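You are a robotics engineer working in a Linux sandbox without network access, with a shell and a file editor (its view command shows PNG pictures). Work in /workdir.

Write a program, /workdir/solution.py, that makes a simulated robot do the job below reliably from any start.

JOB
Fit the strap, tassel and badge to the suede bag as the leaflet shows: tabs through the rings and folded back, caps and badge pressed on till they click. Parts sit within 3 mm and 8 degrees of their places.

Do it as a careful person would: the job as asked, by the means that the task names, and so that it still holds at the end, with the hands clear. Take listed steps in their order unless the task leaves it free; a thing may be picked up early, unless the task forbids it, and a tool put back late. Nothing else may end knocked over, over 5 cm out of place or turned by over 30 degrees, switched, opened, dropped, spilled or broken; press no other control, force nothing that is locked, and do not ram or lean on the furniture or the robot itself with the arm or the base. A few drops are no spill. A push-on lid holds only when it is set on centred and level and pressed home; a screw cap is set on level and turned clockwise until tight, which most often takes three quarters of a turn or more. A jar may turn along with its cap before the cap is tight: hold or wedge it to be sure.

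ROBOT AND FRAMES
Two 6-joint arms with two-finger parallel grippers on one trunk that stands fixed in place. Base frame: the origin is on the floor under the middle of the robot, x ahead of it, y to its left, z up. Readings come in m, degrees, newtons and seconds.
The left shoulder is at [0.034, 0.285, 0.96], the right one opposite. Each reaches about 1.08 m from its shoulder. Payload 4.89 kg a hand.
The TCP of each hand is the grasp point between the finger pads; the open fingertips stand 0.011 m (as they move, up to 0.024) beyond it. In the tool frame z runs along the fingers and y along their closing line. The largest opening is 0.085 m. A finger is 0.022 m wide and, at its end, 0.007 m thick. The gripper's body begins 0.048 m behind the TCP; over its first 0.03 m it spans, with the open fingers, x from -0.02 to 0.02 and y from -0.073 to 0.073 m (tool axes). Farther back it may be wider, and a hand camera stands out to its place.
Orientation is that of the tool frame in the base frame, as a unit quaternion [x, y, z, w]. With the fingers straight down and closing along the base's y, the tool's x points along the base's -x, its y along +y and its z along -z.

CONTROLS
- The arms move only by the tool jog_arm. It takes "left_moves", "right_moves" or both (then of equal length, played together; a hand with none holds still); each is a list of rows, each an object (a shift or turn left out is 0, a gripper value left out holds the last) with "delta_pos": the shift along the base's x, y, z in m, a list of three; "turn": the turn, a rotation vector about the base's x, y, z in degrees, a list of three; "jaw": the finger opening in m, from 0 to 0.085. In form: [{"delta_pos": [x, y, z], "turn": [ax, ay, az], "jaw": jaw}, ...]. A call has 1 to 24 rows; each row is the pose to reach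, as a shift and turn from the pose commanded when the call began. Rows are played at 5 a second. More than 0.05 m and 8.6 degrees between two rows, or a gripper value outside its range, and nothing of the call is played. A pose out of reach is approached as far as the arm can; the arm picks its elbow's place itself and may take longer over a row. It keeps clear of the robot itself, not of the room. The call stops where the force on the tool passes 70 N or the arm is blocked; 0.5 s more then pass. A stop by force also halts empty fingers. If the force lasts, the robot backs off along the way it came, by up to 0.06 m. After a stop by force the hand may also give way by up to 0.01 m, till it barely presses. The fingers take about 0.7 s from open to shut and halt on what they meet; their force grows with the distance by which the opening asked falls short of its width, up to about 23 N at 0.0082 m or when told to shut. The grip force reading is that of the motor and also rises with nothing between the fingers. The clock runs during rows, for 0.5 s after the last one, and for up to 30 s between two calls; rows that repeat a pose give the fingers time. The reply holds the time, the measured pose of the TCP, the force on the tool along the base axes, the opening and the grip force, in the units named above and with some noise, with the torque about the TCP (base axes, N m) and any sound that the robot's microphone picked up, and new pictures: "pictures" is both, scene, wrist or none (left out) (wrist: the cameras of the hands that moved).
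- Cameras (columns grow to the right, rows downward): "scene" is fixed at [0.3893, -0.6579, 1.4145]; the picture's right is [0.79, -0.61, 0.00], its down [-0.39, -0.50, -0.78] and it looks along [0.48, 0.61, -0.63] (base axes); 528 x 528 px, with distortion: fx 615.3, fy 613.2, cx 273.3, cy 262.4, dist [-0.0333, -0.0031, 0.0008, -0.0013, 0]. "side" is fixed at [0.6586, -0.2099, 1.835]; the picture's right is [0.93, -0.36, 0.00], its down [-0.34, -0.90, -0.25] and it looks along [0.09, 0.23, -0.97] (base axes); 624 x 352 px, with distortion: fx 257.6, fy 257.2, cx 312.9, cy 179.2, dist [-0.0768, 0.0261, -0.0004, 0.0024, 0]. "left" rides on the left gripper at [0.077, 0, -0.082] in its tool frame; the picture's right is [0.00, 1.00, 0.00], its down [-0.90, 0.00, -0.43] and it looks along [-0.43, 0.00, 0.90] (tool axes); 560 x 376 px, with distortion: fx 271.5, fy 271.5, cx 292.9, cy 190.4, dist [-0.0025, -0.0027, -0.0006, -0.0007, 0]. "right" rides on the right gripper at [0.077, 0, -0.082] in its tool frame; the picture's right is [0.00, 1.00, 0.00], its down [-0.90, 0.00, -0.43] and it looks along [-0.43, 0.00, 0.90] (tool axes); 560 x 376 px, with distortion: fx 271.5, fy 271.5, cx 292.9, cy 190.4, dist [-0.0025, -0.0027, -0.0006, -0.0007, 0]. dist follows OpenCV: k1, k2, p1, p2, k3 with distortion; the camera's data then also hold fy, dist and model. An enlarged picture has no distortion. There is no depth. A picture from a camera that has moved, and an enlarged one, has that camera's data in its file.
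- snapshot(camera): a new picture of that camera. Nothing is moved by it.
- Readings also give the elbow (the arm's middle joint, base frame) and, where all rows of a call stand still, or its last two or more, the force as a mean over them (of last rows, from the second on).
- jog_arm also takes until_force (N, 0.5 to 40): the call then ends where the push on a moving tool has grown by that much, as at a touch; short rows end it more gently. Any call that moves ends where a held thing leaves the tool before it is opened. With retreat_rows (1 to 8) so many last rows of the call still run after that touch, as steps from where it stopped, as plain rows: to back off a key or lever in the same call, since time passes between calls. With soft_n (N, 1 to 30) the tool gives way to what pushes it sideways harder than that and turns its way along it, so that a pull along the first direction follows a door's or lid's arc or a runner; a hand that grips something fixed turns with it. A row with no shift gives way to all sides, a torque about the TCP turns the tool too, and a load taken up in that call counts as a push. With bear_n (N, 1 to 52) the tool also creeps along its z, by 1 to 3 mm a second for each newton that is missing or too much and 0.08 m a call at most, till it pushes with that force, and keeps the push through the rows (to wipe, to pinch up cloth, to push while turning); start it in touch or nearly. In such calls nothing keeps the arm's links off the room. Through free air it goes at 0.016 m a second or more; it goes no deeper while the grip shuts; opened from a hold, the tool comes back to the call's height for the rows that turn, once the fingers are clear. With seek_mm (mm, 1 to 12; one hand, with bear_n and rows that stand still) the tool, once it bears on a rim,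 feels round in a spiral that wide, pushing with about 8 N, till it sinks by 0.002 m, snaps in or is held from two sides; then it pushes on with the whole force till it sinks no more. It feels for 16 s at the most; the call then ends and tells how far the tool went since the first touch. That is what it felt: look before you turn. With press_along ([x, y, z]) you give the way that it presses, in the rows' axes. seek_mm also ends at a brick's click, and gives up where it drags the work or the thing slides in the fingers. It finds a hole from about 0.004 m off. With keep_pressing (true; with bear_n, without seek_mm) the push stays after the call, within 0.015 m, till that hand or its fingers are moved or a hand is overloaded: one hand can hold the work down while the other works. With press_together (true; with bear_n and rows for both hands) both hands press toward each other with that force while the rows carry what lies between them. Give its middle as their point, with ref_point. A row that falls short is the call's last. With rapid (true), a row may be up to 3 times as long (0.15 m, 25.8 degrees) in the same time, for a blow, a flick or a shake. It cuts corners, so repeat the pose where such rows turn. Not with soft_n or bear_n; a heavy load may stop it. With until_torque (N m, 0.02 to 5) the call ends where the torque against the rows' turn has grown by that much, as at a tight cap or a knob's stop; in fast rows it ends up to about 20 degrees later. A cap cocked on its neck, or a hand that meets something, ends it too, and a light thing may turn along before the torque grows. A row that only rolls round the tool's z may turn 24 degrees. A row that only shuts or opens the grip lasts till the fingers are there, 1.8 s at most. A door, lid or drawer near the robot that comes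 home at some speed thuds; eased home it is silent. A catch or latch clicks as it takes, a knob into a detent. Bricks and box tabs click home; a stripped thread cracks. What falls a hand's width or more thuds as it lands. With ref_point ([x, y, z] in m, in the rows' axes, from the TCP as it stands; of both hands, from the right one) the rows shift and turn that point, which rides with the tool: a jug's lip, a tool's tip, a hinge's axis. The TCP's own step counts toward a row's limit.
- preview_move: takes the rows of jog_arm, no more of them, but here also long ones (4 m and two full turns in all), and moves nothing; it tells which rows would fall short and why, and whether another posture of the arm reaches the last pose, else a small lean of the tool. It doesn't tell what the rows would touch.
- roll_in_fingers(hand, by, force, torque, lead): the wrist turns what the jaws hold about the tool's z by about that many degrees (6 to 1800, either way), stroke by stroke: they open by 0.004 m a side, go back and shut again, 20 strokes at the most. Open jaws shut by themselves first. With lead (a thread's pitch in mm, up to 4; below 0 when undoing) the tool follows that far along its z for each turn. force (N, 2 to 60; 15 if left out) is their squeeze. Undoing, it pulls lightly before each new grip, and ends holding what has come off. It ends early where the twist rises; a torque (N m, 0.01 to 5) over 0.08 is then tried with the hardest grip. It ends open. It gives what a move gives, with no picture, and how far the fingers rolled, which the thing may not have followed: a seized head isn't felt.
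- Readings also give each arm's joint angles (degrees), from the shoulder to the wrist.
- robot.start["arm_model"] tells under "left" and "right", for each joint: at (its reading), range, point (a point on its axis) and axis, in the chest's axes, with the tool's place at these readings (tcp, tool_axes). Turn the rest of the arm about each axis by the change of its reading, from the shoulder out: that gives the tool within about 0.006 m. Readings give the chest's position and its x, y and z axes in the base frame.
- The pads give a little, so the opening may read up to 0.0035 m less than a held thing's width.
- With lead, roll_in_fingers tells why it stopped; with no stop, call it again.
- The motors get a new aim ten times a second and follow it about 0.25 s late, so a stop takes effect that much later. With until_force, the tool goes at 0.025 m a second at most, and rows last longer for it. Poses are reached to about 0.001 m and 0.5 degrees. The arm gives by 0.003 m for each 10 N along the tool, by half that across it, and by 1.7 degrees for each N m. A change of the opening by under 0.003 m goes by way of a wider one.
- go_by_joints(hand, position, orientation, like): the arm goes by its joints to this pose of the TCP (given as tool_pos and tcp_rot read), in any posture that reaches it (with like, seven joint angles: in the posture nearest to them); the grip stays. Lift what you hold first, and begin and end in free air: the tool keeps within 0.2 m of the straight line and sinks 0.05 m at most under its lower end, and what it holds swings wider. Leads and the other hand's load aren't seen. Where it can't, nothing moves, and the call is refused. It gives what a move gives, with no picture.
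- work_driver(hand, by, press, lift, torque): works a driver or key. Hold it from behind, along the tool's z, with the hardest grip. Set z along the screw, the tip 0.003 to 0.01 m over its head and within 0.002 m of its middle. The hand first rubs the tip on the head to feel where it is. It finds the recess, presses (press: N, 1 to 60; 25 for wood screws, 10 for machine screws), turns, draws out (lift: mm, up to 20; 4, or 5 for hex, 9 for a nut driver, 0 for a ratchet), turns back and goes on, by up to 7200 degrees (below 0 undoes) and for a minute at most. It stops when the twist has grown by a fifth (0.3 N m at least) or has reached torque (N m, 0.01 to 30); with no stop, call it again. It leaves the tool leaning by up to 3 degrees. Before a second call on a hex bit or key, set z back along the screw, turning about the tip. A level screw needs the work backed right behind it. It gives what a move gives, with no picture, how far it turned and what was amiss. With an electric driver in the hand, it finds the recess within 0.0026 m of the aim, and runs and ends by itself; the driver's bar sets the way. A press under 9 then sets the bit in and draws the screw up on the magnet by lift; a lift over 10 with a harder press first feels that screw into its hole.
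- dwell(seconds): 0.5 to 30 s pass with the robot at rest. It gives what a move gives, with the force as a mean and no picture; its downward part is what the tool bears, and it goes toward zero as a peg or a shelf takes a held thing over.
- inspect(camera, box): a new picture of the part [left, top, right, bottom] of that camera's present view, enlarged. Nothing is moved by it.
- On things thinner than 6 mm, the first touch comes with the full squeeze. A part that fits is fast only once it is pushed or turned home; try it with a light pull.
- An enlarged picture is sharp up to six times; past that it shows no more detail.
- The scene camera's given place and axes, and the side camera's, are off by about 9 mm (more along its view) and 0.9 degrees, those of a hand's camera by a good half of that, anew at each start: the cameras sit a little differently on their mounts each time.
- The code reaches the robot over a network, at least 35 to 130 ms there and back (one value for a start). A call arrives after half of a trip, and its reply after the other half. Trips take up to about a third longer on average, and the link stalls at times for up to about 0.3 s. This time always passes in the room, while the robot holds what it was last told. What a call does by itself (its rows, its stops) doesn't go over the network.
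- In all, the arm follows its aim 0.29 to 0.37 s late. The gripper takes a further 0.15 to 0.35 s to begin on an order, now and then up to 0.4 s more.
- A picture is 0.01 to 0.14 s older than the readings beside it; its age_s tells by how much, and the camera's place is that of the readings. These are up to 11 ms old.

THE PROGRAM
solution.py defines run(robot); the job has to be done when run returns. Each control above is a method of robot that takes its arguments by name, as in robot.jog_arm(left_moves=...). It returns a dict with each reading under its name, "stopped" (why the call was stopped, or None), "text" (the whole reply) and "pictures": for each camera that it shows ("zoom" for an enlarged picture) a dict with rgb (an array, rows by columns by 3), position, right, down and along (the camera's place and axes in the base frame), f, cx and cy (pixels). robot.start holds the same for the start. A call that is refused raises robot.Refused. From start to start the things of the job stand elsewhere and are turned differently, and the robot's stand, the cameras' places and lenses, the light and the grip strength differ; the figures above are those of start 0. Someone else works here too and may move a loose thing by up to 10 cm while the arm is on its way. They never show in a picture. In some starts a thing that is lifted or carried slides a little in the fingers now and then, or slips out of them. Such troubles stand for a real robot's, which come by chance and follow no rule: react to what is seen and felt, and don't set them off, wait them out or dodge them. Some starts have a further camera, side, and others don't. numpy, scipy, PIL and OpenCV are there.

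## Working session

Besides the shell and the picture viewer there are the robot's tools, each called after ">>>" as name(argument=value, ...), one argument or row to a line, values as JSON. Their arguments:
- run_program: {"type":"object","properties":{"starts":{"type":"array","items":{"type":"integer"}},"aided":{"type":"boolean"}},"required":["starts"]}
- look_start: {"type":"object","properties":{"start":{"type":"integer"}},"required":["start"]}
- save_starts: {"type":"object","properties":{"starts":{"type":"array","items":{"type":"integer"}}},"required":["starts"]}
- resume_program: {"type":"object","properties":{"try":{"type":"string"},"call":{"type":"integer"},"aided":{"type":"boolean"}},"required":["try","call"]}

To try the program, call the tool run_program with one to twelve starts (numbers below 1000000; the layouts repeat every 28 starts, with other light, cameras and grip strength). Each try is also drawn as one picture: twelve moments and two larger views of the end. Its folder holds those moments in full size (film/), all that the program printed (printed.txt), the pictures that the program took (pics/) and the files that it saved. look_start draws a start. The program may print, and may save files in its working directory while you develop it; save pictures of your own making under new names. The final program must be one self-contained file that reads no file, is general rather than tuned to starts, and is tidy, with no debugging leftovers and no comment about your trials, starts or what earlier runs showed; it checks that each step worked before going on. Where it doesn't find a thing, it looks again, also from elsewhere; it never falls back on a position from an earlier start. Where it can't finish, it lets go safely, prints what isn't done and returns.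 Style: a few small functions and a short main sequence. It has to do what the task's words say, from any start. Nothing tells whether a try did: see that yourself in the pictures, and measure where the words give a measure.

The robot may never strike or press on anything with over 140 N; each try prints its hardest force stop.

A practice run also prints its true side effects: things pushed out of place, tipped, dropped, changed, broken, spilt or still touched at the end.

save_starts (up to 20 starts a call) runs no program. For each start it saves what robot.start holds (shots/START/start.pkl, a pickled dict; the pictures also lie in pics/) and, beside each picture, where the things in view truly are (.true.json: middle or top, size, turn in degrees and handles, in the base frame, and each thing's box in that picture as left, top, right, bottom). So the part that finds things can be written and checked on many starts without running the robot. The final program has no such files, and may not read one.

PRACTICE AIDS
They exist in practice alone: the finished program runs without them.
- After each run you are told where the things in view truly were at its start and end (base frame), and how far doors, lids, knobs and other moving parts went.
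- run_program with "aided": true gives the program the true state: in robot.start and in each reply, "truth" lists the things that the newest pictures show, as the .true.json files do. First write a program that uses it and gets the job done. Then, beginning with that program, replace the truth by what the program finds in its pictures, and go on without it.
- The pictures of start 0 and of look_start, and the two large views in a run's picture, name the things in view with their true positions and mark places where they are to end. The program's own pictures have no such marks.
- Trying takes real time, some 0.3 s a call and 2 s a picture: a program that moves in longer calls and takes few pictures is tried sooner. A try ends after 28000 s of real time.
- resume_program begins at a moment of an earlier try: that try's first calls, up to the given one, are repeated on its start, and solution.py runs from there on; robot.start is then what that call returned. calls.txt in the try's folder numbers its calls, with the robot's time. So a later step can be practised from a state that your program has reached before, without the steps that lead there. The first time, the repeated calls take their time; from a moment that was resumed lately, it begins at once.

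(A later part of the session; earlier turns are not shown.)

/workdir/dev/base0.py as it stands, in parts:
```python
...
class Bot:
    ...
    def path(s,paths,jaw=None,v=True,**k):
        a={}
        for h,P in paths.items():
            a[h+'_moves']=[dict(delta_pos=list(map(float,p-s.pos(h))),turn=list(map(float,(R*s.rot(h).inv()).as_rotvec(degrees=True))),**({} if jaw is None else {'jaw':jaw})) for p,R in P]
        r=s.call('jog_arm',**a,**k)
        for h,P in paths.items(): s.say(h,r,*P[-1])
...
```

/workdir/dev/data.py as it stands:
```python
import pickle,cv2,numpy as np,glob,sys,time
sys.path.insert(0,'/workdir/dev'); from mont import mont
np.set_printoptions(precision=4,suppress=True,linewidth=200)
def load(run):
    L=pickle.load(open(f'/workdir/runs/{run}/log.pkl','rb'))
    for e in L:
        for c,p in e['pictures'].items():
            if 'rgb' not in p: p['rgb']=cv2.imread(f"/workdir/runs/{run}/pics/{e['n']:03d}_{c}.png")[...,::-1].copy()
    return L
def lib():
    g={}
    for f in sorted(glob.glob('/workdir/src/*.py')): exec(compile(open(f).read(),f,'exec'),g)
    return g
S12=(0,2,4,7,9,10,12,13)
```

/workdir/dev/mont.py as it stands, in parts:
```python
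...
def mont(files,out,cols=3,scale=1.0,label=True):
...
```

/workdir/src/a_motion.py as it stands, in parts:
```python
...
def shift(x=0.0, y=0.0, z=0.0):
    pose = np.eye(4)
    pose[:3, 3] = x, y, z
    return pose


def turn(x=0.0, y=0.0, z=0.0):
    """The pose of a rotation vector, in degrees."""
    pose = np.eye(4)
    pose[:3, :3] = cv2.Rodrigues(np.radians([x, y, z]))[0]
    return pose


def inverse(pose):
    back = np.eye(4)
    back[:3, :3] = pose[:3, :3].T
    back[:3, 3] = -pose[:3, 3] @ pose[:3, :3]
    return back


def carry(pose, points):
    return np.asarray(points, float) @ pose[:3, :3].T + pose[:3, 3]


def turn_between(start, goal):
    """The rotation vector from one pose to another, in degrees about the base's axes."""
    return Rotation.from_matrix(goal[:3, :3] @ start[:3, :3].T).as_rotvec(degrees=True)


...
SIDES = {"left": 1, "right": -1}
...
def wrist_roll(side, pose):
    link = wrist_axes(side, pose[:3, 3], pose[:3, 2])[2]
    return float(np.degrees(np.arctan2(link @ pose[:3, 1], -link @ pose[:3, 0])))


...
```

View /workdir/v/a.png

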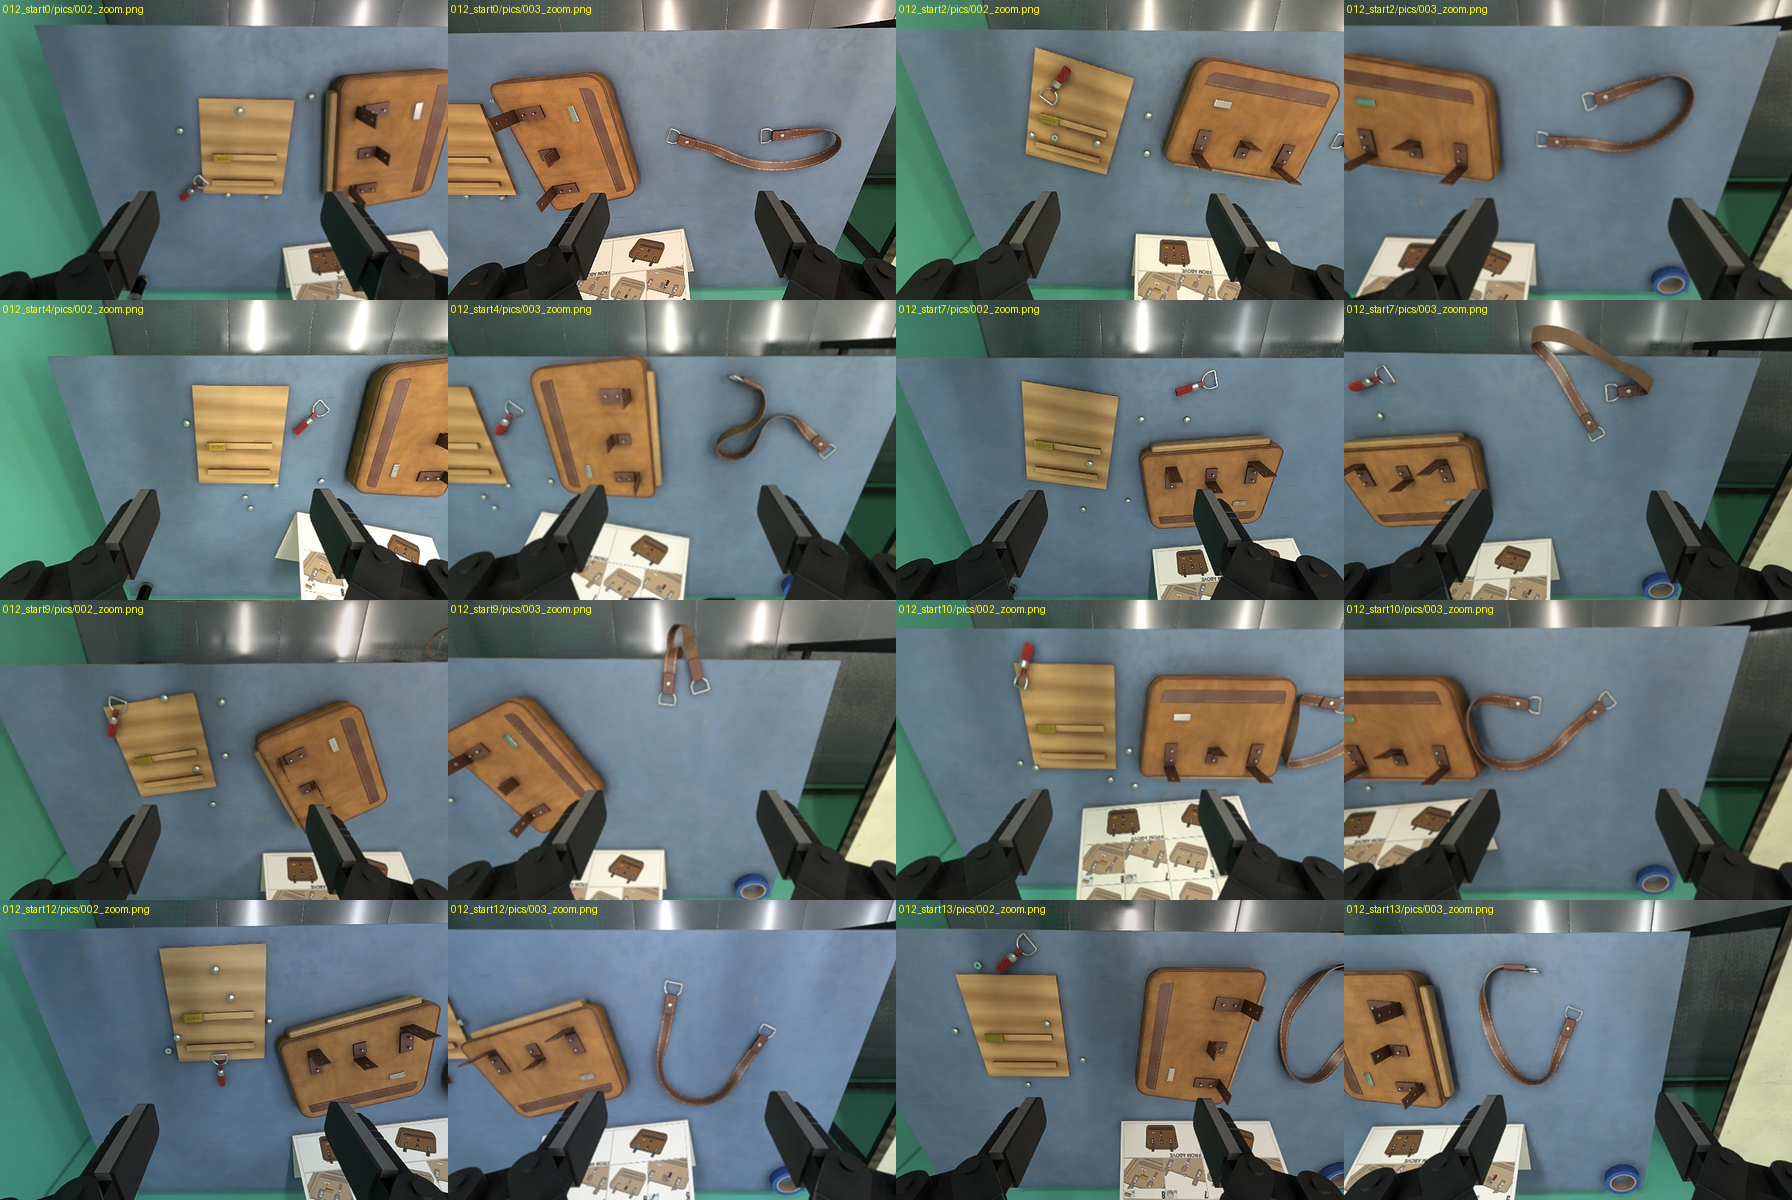

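View /workdir/v/b.png

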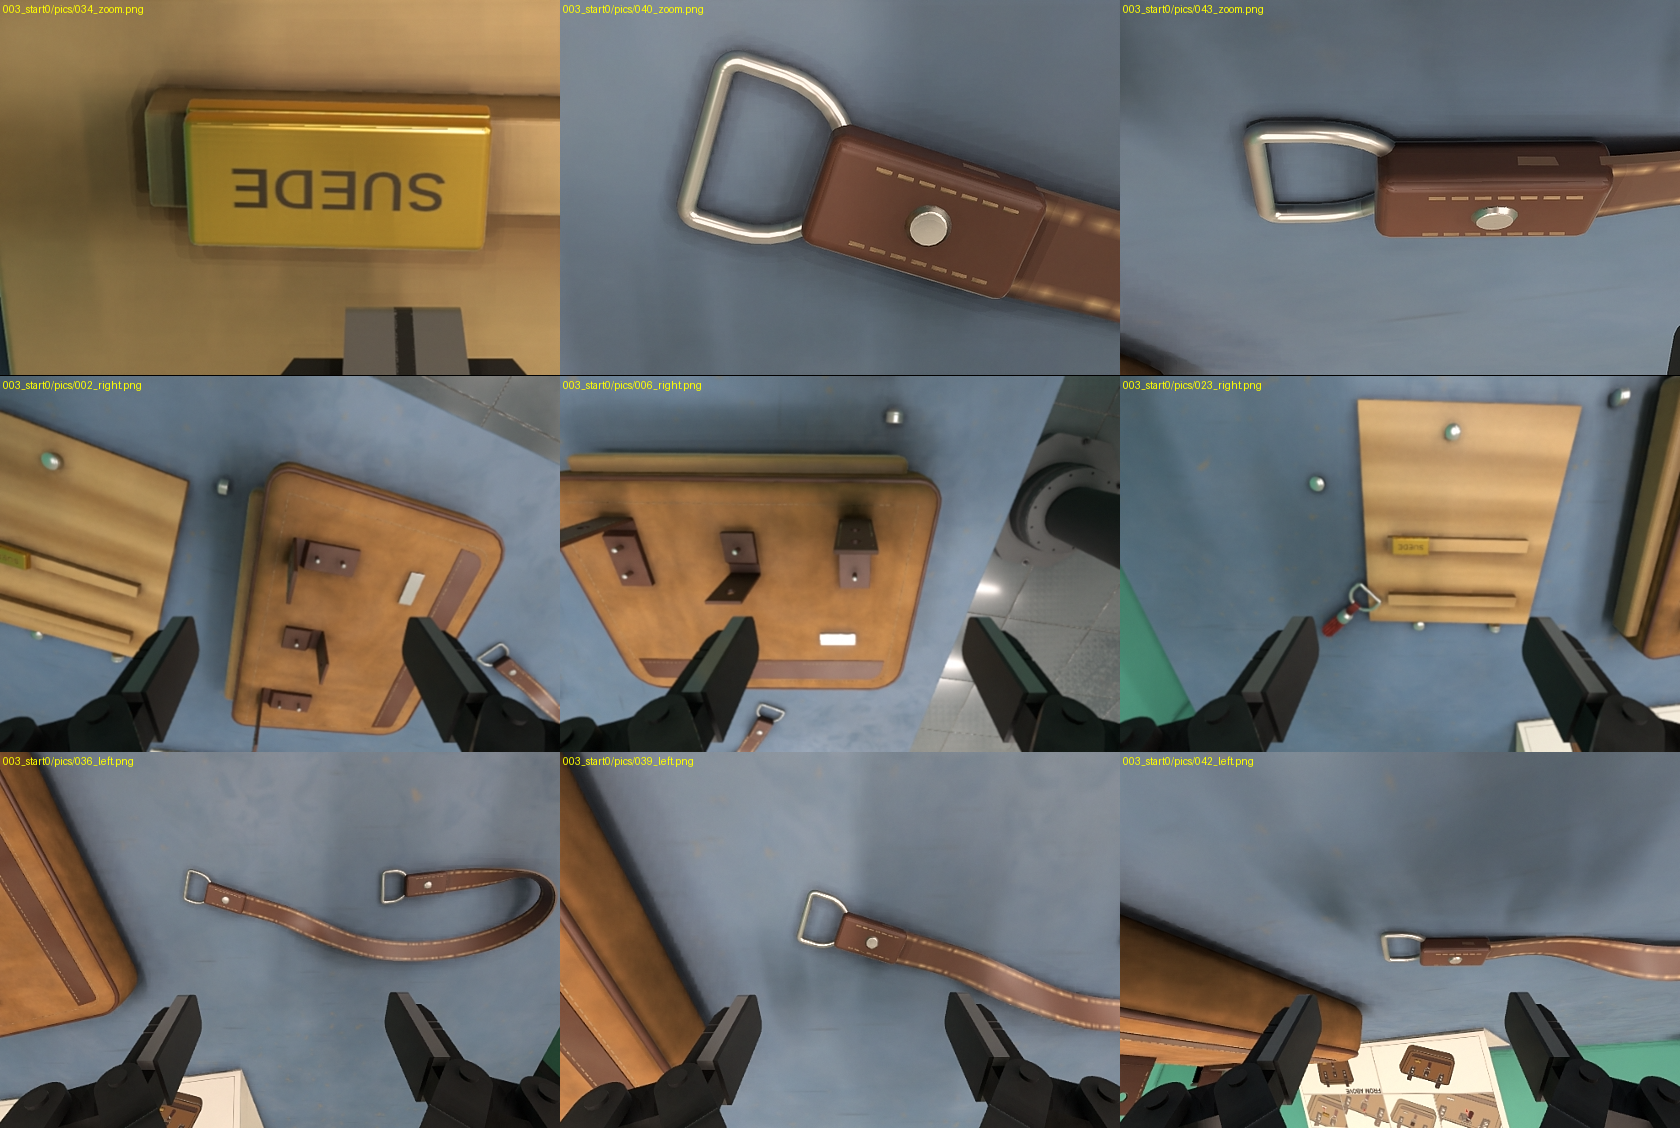

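```bash
cd /workdir && ls runs/012_start0/pics/*.png | sed 's/.*\///' | tr '\n' ' '; python -c "
import pickle;print([e['n'] for e in pickle.load(open('runs/012_start0/log.pkl','rb'))])"; head -20 runs/012_start0/calls.txt | tr '\n' ';'; cat runs/012_start0/pics/002_zoom.json
```

```text
000_left.png 000_right.png 000_scene.png 000_side.png 002_zoom.png 003_zoom.png 006_zoom.png 018_zoom.png 019_zoom.png 020_zoom.png 021_zoom.png 022_zoom.png 023_zoom.png 024_scene.png 026_zoom.png 029_zoom.png 031_zoom.png 034_zoom.png 036_zoom.png 039_zoom.png 041_zoom.png 044_zoom.png 046_zoom.png 049_zoom.png 051_zoom.png 054_zoom.png 056_zoom.png 059_zoom.png 063_zoom.png 065_zoom.png 068_zoom.png 071_zoom.png 073_zoom.png 076_zoom.png 078_zoom.png [2, 3, 5, 15, 16, 17, 18, 19, 20, 21, 23, 25, 27, 29, 31, 33, 35, 37, 39, 41, 43, 45, 47, 49, 52, 54, 56, 58, 60, 62, 64]
1 1.5 s jog_arm;2 1.6 s inspect;3 1.6 s inspect;4 6.8 s jog_arm;5 6.9 s inspect;6 8.0 s jog_arm;7 9.5 s jog_arm;8 10.4 s jog_arm;9 13.5 s jog_arm;10 16.6 s jog_arm;11 17.5 s jog_arm;12 19.2 s jog_arm;13 20.3 s jog_arm;14 22.8 s jog_arm;15 22.8 s inspect;16 22.9 s inspect;17 22.9 s inspect;18 23.0 s inspect;19 23.0 s inspect;20 23.1 s inspect;{"position": [0.6052, -0.2792, 1.1999], "right": [-0.0005, 1.0, 0.0037], "down": [0.9043, -0.0012, 0.4269], "along": [0.4269, 0.0036, -0.9043], "f": 268.1, "cx": 292.4, "cy": 189.7, "age_s": 0.045}
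```

```bash
cd /workdir && python - <<'E'
s=open('dev/data.py').read()
s=s.replace("""    for e in L:
        for c,p in e['pictures'].items():
            if 'rgb' not in p: p['rgb']=cv2.imread(f"/workdir/runs/{run}/pics/{e['n']:03d}_{c}.png")[...,::-1].copy()
    return L""","""    L=[e for e in L if 'zoom' in e['pictures']]
    fs=sorted(glob.glob(f'/workdir/runs/{run}/pics/*_zoom.png'),key=lambda f:int(f.split('/')[-1].split('_')[0]))[-len(L):]
    assert len(fs)==len(L),(len(fs),len(L))
    for e,f in zip(L,fs): e['file']=f; e['pictures']['zoom']['rgb']=cv2.imread(f)[...,::-1].copy()
    return L""")
open('dev/data.py','w').write(s)
E
python - <<'E'
import sys; sys.path.insert(0,'dev')
from data import *
globals().update(lib())
out={}
for s in S12:
    L=load(f'012_start{s}')
    for e in L:
        p=e['pictures'].get('zoom')
        if p is None or e['tag']=='survey0': continue
        lg=np.log(cv2.blur(p['rgb'].astype(np.float32),(3,3))+6)
        F=np.dstack([lg[...,0]-lg[...,2],lg[...,1]-(lg[...,0]+lg[...,2])/2,lg.mean(2)])
        m=(F[...,0]<-0.2)&(np.abs(F[...,1])<0.12)&(F[...,2]>4.2)
        if m.mean()>0.05: out.setdefault('table',[]).append(np.median(F[m],0))
        R=np.array([p['right'],p['down'],p['along']])
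        def at(n,P):
            x=R@(P-p['position']); u,v=p['cx']+p['f']*x[0]/x[2],p['cy']+p['f']*x[1]/x[2]
            if 0<u<559 and 0<v<375 and x[1]/x[2]<0.15 and x[2]>0: out.setdefault(n,[]).append(F[int(v),int(u)])
        for t in e['truth']:
            if 'yaw' not in t: continue
            T=shift(*t['centre'])@turn(z=t['yaw']); near=isinstance(e['tag'],tuple)
            if 'bag' in t['name'] and e['tag']=='cal': at('suede',carry(T,[-.05,-.03,.021])); at('stripe',carry(T,[0,-.085,.021])); at('base',carry(T,[0.09,.038,.026]))
            if 'board' in t['name'] and not near: at('wood',carry(T,[0,-.04,0]))
            if near and t['name']==e['tag'][0] and t['tilt']<5:
                if 'ring' in t['name']: at('leather',carry(T,[0,.028,.005]))
                if 'tassel' in t['name']: at('red',carry(T,[0,.03,.005]))
                if 'badge' in t['name']: at('brass',carry(T,[0.012,0.004,.003]))
for k,v in out.items(): print(k,len(v),*[np.percentile(np.array(v)[:,i],[3,15,50,85,97]).round(2) for i in range(3)])
ims=[]
for s in S12:
    for e in load(f'012_start{s}'):
        if isinstance(e['tag'],tuple) and 'cap' in e['tag'][0]: ims.append(e['pictures']['zoom']['rgb'][88:288,180:380])
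mont(ims,'v/a.png',9,0.9)
ims=[]
for s in S12:
    for e in load(f'012_start{s}'):
        if isinstance(e['tag'],tuple) and ('ring' in e['tag'][0] and s in (4,7,9,10) or 'tass' in e['tag'][0] and s in (0,2,10,12)): ims.append(e['pictures']['zoom']['rgb'][:,80:480])
mont(ims,'v/b.png',6,0.7)
E
```

```text
table 196 [-0.41 -0.32 -0.27 -0.24 -0.22] [0.   0.02 0.04 0.05 0.07] [4.42 4.57 4.79 4.87 4.98]
wood 22 [0.44 0.59 0.62 0.68 0.71] [0.09 0.09 0.12 0.14 0.14] [4.75 4.78 4.9  5.05 5.11]
suede 48 [0.68 0.77 0.84 0.88 0.94] [0.05 0.07 0.09 0.1  0.11] [4.41 4.45 4.66 4.74 4.81]
stripe 39 [0.25 0.36 0.47 0.56 0.61] [-0.08 -0.06 -0.04 -0.02 -0.01] [4.23 4.36 4.51 4.68 4.82]
base 48 [0.28 0.36 0.46 0.55 0.58] [-0.07 -0.06 -0.03 -0.02  0.  ] [4.15 4.19 4.32 4.44 4.51]
brass 16 [0.97 1.04 1.16 1.24 1.27] [0.3  0.32 0.39 0.43 0.45] [3.94 4.35 4.59 4.76 5.09]
leather 28 [0.37 0.42 0.52 0.65 0.67] [-0.08 -0.07 -0.06 -0.03  0.  ] [3.55 4.19 4.37 4.57 4.61]
red 10 [1.04 1.07 1.16 1.19 1.22] [-0.4  -0.39 -0.37 -0.33 -0.31] [3.59 3.77 3.92 4.01 4.04]
```

View /workdir/v/a.png

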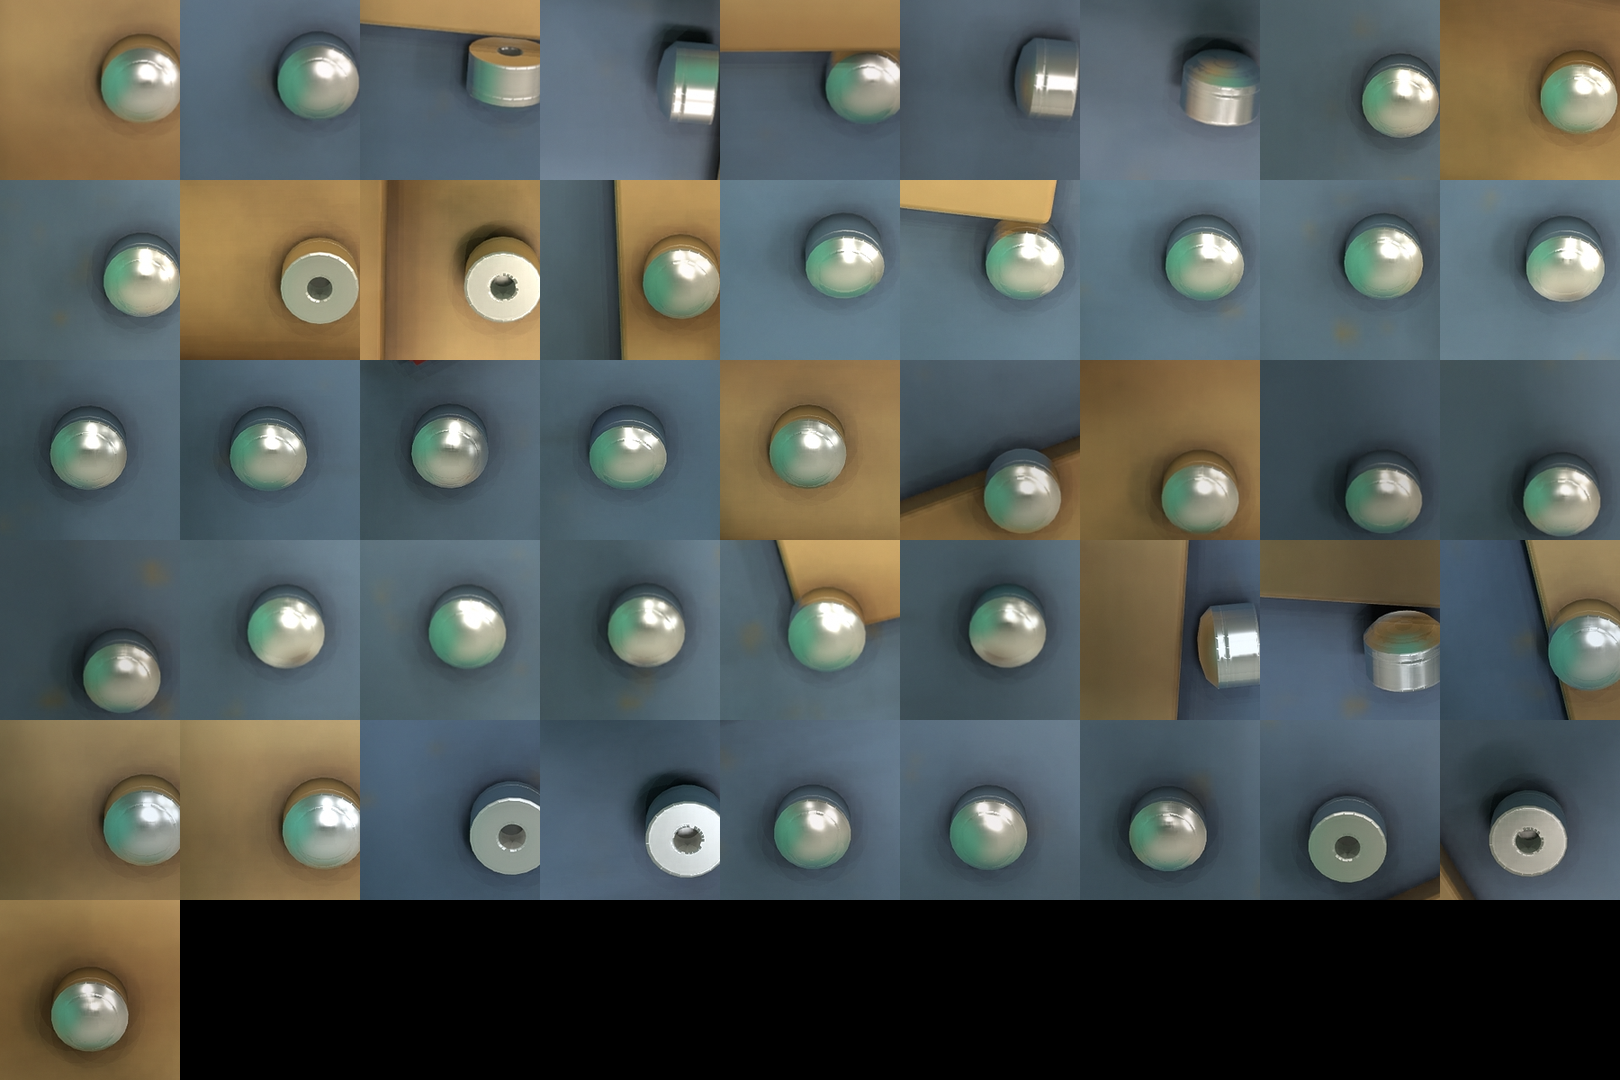

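View /workdir/v/b.png

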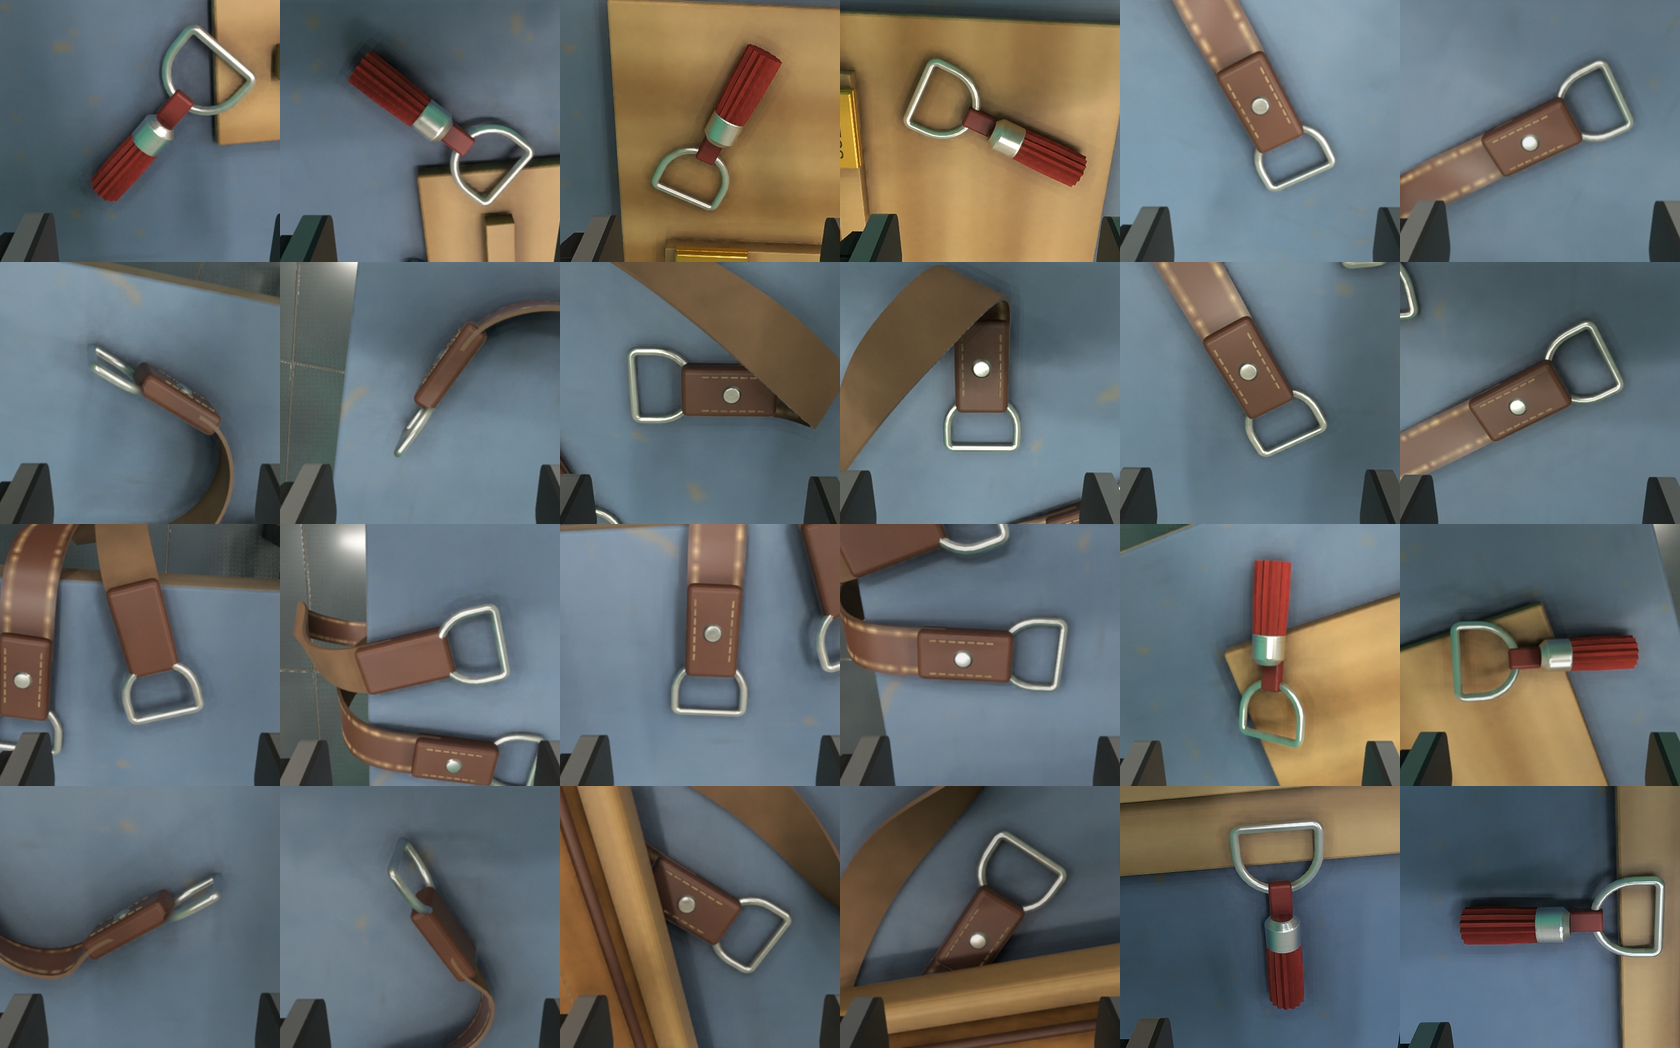

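```bash
cd /workdir && python - <<'E'
import sys; sys.path.insert(0,'dev')
from data import *
globals().update(lib())
for s in (0,2,9,12):
    L=load(f'012_start{s}')
    for side in SIDES:
        Ms=[]
        for e in L:
            if e['args']['camera']!=side: continue
            p=e['pictures']['zoom']; C=shift(*p['position']); C[:3,:3]=np.array([p['right'],p['down'],p['along']]).T
            T=shift(*e[side+'_tool_pos']); T[:3,:3]=Rotation.from_quat(e[side+'_tcp_rot']).as_matrix()
            M=inverse(T)@C; Ms.append(np.r_[M[:3,3]*1000,turn_between(turn(z=90),M)])
        print(s,side,np.median(Ms,0).round(2),np.std(Ms,0).round(2))
Ms=[]
for s in range(14):
    e=pickle.load(open(f'shots/{s}/start.pkl','rb'))
    for side in SIDES:
        p=e['pictures'][side]; C=shift(*p['position']); C[:3,:3]=np.array([p['right'],p['down'],p['along']]).T
        T=shift(*e[side+'_tool_pos']); T[:3,:3]=Rotation.from_quat(e[side+'_tcp_rot']).as_matrix()
        M=inverse(T)@C; Ms.append(np.r_[M[:3,3]*1000,turn_between(turn(z=90),M),p['f'],p['cx'],p['cy']])
print(np.mean(Ms,0),np.std(Ms,0))
# orthophoto of bag
ims=[]
L=load('012_start7'); e=[e for e in L if e['tag']=='cal'][0]; p=e['pictures']['zoom']; t=[t for t in e['truth'] if 'bag' in t['name']][0]
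mont([e['pictures']['zoom']['rgb'] for e in L if e['tag']=='cal'],'v/a.png',3,0.9)
E
```

```text
0 left [ 76.3    0.16 -81.26  -0.03 -25.44  -0.01] [0.55 0.36 0.32 0.06 0.06 0.05]
0 right [ 76.61  -0.18 -80.98  -0.06 -25.48   0.01] [0.37 0.34 0.29 0.05 0.05 0.06]
2 left [ 77.54  -0.24 -81.2    0.03 -25.4   -0.05] [0.47 0.43 0.18 0.06 0.06 0.06]
2 right [ 77.23  -0.31 -81.25   0.05 -25.41  -0.02] [0.23 0.33 0.21 0.07 0.07 0.06]
9 left [ 76.36   0.32 -81.15   0.03 -25.51  -0.03] [0.46 0.37 0.11 0.05 0.06 0.04]
9 right [ 76.47   0.15 -80.99   0.04 -25.47  -0.05] [0.31 0.41 0.22 0.05 0.06 0.05]
12 left [ 77.46  -0.29 -81.25  -0.06 -25.46  -0.01] [0.57 0.42 0.28 0.04 0.06 0.03]
12 right [ 77.42  -0.36 -80.96  -0.06 -25.51  -0.02] [0.36 0.59 0.23 0.07 0.06 0.05]
[ 76.9071   0.0705 -81.0678   0.004  -25.4898   0.0051 271.5    292.9    190.4   ] [0.6808 0.3682 0.3465 0.0441 0.0495 0.0554 0.     0.     0.    ]
```

View /workdir/v/a.png

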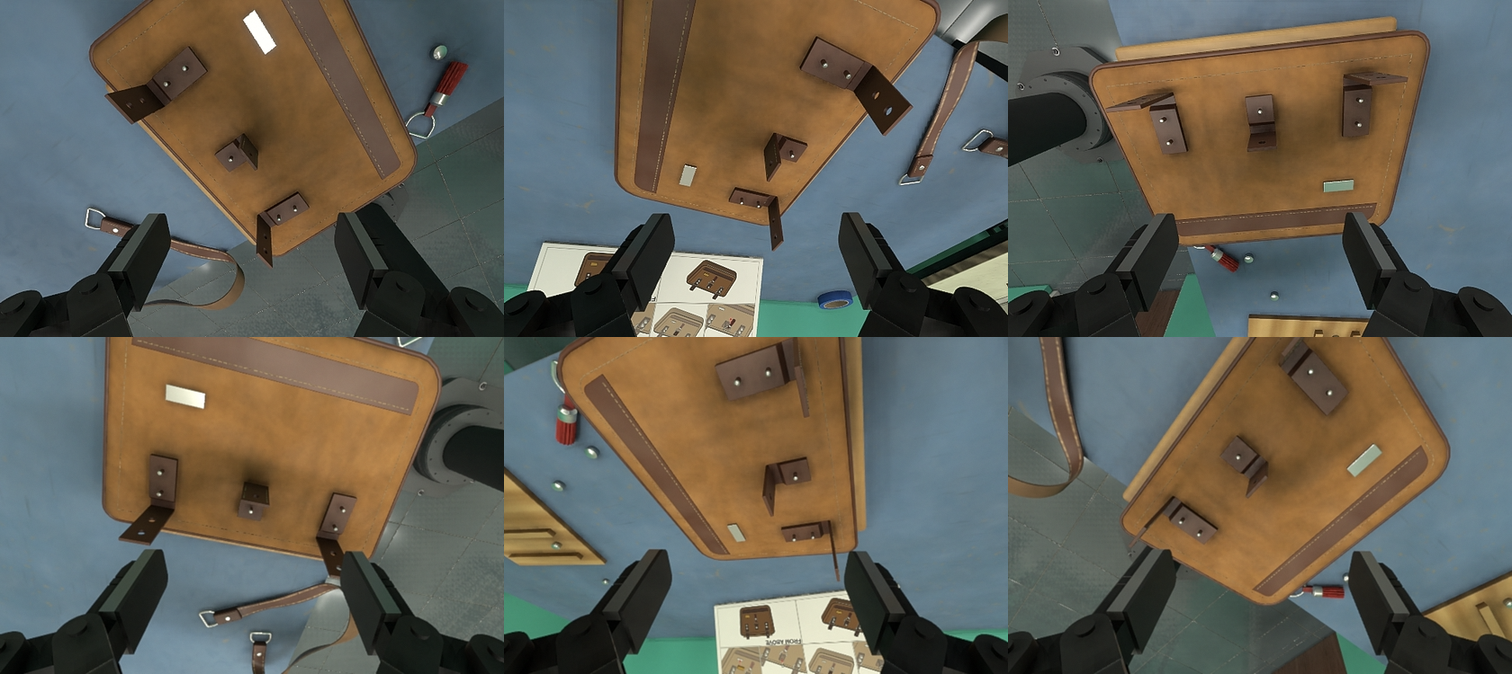

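```bash
cd /workdir && python - <<'E'
import sys; sys.path.insert(0,'dev')
from data import *
globals().update(lib())
M0=shift(0.0769,0,-0.0811)@turn(y=-25.47)@turn(z=90)
for s in (0,12):
    L=load(f'012_start{s}')
    for side in ('right',):
        for e in L:
            if e['args']['camera']!=side: continue
            p=e['pictures']['zoom']; C=shift(*p['position']); C[:3,:3]=np.array([p['right'],p['down'],p['along']]).T
            T=shift(*e[side+'_tool_pos']); T[:3,:3]=Rotation.from_quat(e[side+'_tcp_rot']).as_matrix()
            print(s,e['n'],T[:3,3].round(2),round(wrist_roll(side,T)),((C@inverse(M0)-T)[:3,3]*1000).round(2),turn_between(T@M0,C).round(2),e['chest position'])
E
```

```text
0 2 [ 0.68 -0.28  1.12] 1 [ 1.02 -0.06 -0.67] [-0.02 -0.03  0.03] [-0.0001, -0.0, 0.96]
0 15 [ 0.68 -0.28  1.12] 0 [ 0.39 -0.04  0.11] [ 0.06 -0.04  0.01] [0.0, -0.0, 0.96]
0 17 [ 0.68 -0.28  1.12] 0 [ 0.3  -0.14  0.11] [ 0.06 -0.04  0.01] [0.0, -0.0, 0.96]
0 18 [ 0.68 -0.28  1.12] 0 [ 0.3  -0.14  0.11] [ 0.06 -0.04  0.01] [0.0, -0.0, 0.96]
0 23 [0.76 0.09 0.94] -120 [ 0.36  0.41 -0.17] [ 0.1   0.11 -0.06] [0.0, -0.0, 0.96]
0 25 [0.72 0.06 0.93] 0 [ 0.19 -0.14  0.38] [ 0.11  0.06 -0.05] [0.0, -0.0, 0.96]
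0 27 [0.76 0.09 0.94] 120 [ 0.59 -0.23 -0.18] [-0.03  0.06 -0.02] [0.0001, -0.0, 0.96]
0 29 [ 0.93 -0.38  0.85] 0 [ 0.76  0.07 -0.21] [0.03 0.03 0.06] [-0.0001, -0.0, 0.96]
0 31 [ 0.92 -0.38  0.85] -90 [ 0.27 -0.07  0.37] [-0.01  0.06 -0.04] [0.0, -0.0, 0.96]
0 33 [ 0.73 -0.27  0.86] 0 [ 0.72  0.09 -0.25] [0.12 0.04 0.01] [-0.0001, 0.0001, 0.96]
0 35 [ 0.77 -0.4   0.84] 0 [1.16 0.31 0.38] [ 0.16  0.06 -0.07] [0.0001, -0.0, 0.96]
0 37 [ 0.94 -0.2   0.85] 0 [ 0.57  0.01 -0.36] [ 0.07 -0.01 -0.1 ] [0.0, 0.0001, 0.96]
0 39 [ 0.94 -0.2   0.85] -90 [0.46 0.43 0.09] [-0.02  0.1  -0.  ] [0.0, -0.0, 0.96]
0 41 [ 0.94 -0.3   0.85] 0 [ 0.13 -0.22 -0.25] [0.1  0.08 0.02] [-0.0001, 0.0001, 0.96]
0 43 [ 0.7  -0.13  0.85] 0 [0.17 0.39 0.19] [ 0.1  -0.04  0.  ] [-0.0001, -0.0, 0.96]
0 45 [ 0.7  -0.12  0.85] -90 [ 0.45 -0.05 -0.28] [-0.02  0.01  0.01] [0.0, -0.0, 0.96]
0 47 [ 0.83 -0.31  0.86] 0 [ 0.4   0.2  -0.16] [-0.01  0.01  0.01] [0.0, -0.0, 0.96]
0 49 [ 0.83 -0.31  0.86] -90 [ 0.36  0.4  -0.08] [0.02 0.04 0.13] [0.0, -0.0, 0.96]
12 2 [ 0.68 -0.28  1.12] 1 [-0.39 -0.19  0.22] [ 0.04 -0.01 -0.04] [0.0001, -0.0001, 0.9599]
12 5 [ 0.81 -0.02  0.91] -87 [-0.46 -0.35 -0.13] [ 0.1  -0.02  0.01] [-0.0, -0.0, 0.9599]
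12 15 [ 0.68 -0.28  1.12] 1 [-0.67 -0.47 -0.25] [0.06 0.1  0.03] [-0.0, -0.0001, 0.9599]
12 17 [ 0.68 -0.28  1.12] 1 [-0.7  -0.66 -0.19] [0.12 0.05 0.04] [-0.0, -0.0001, 0.9599]
12 18 [ 0.68 -0.28  1.12] 1 [-0.59 -0.66 -0.28] [0.13 0.05 0.04] [-0.0, -0.0001, 0.9599]
12 23 [0.76 0.05 0.94] -120 [-0.73 -0.47  0.02] [0.16 0.03 0.06] [0.0001, -0.0, 0.9599]
12 25 [0.72 0.03 0.93] 0 [-0.72 -0.46 -0.05] [0.05 0.01 0.11] [-0.0, -0.0001, 0.9599]
12 27 [0.76 0.05 0.94] 120 [-0.44 -0.69 -0.18] [-0.01 -0.05  0.06] [-0.0, -0.0001, 0.9599]
12 29 [ 0.86 -0.32  0.85] 0 [-0.66 -0.03 -0.29] [ 0.07 -0.06 -0.05] [-0.0, -0.0001, 0.9599]
12 31 [ 0.87 -0.32  0.85] -90 [-0.72 -0.35 -0.19] [ 0.08 -0.07  0.04] [-0.0, -0.0001, 0.9599]
12 33 [ 0.75 -0.21  0.85] 0 [-0.54 -0.25 -0.36] [ 0.05 -0.03  0.06] [-0.0, -0.0001, 0.9599]
12 35 [ 0.75 -0.21  0.85] -90 [-0.65 -0.56  0.22] [0.09 0.01 0.13] [-0.0, -0.0001, 0.9599]
12 37 [ 0.78 -0.41  0.85] 0 [-0.39 -0.54 -0.44] [ 0.03 -0.02  0.03] [0.0001, -0.0001, 0.9599]
12 39 [ 0.64 -0.32  0.85] 0 [-0.45 -0.34 -0.  ] [ 0.13 -0.07  0.03] [-0.0, -0.0001, 0.9599]
12 41 [ 0.7  -0.29  0.85] 0 [-0.27 -0.29 -0.38] [0.1  0.02 0.11] [-0.0, -0.0001, 0.9599]
12 43 [ 0.81 -0.43  0.85] 0 [-0.37 -0.5  -0.71] [ 0.06 -0.03 -0.03] [-0.0, -0.0001, 0.9599]
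12 45 [ 0.82 -0.44  0.84] -90 [-0.77 -0.65  0.2 ] [ 0.07 -0.02  0.05] [-0.0, -0.0001, 0.9599]
12 47 [ 0.73 -0.37  0.86] 0 [-0.73 -0.33 -0.  ] [ 0.11 -0.09 -0.03] [-0.0, -0.0001, 0.9599]
12 49 [ 0.73 -0.37  0.86] -90 [-0.62 -0.47 -0.06] [ 0.04 -0.03  0.01] [-0.0, -0.0001, 0.9599]
```

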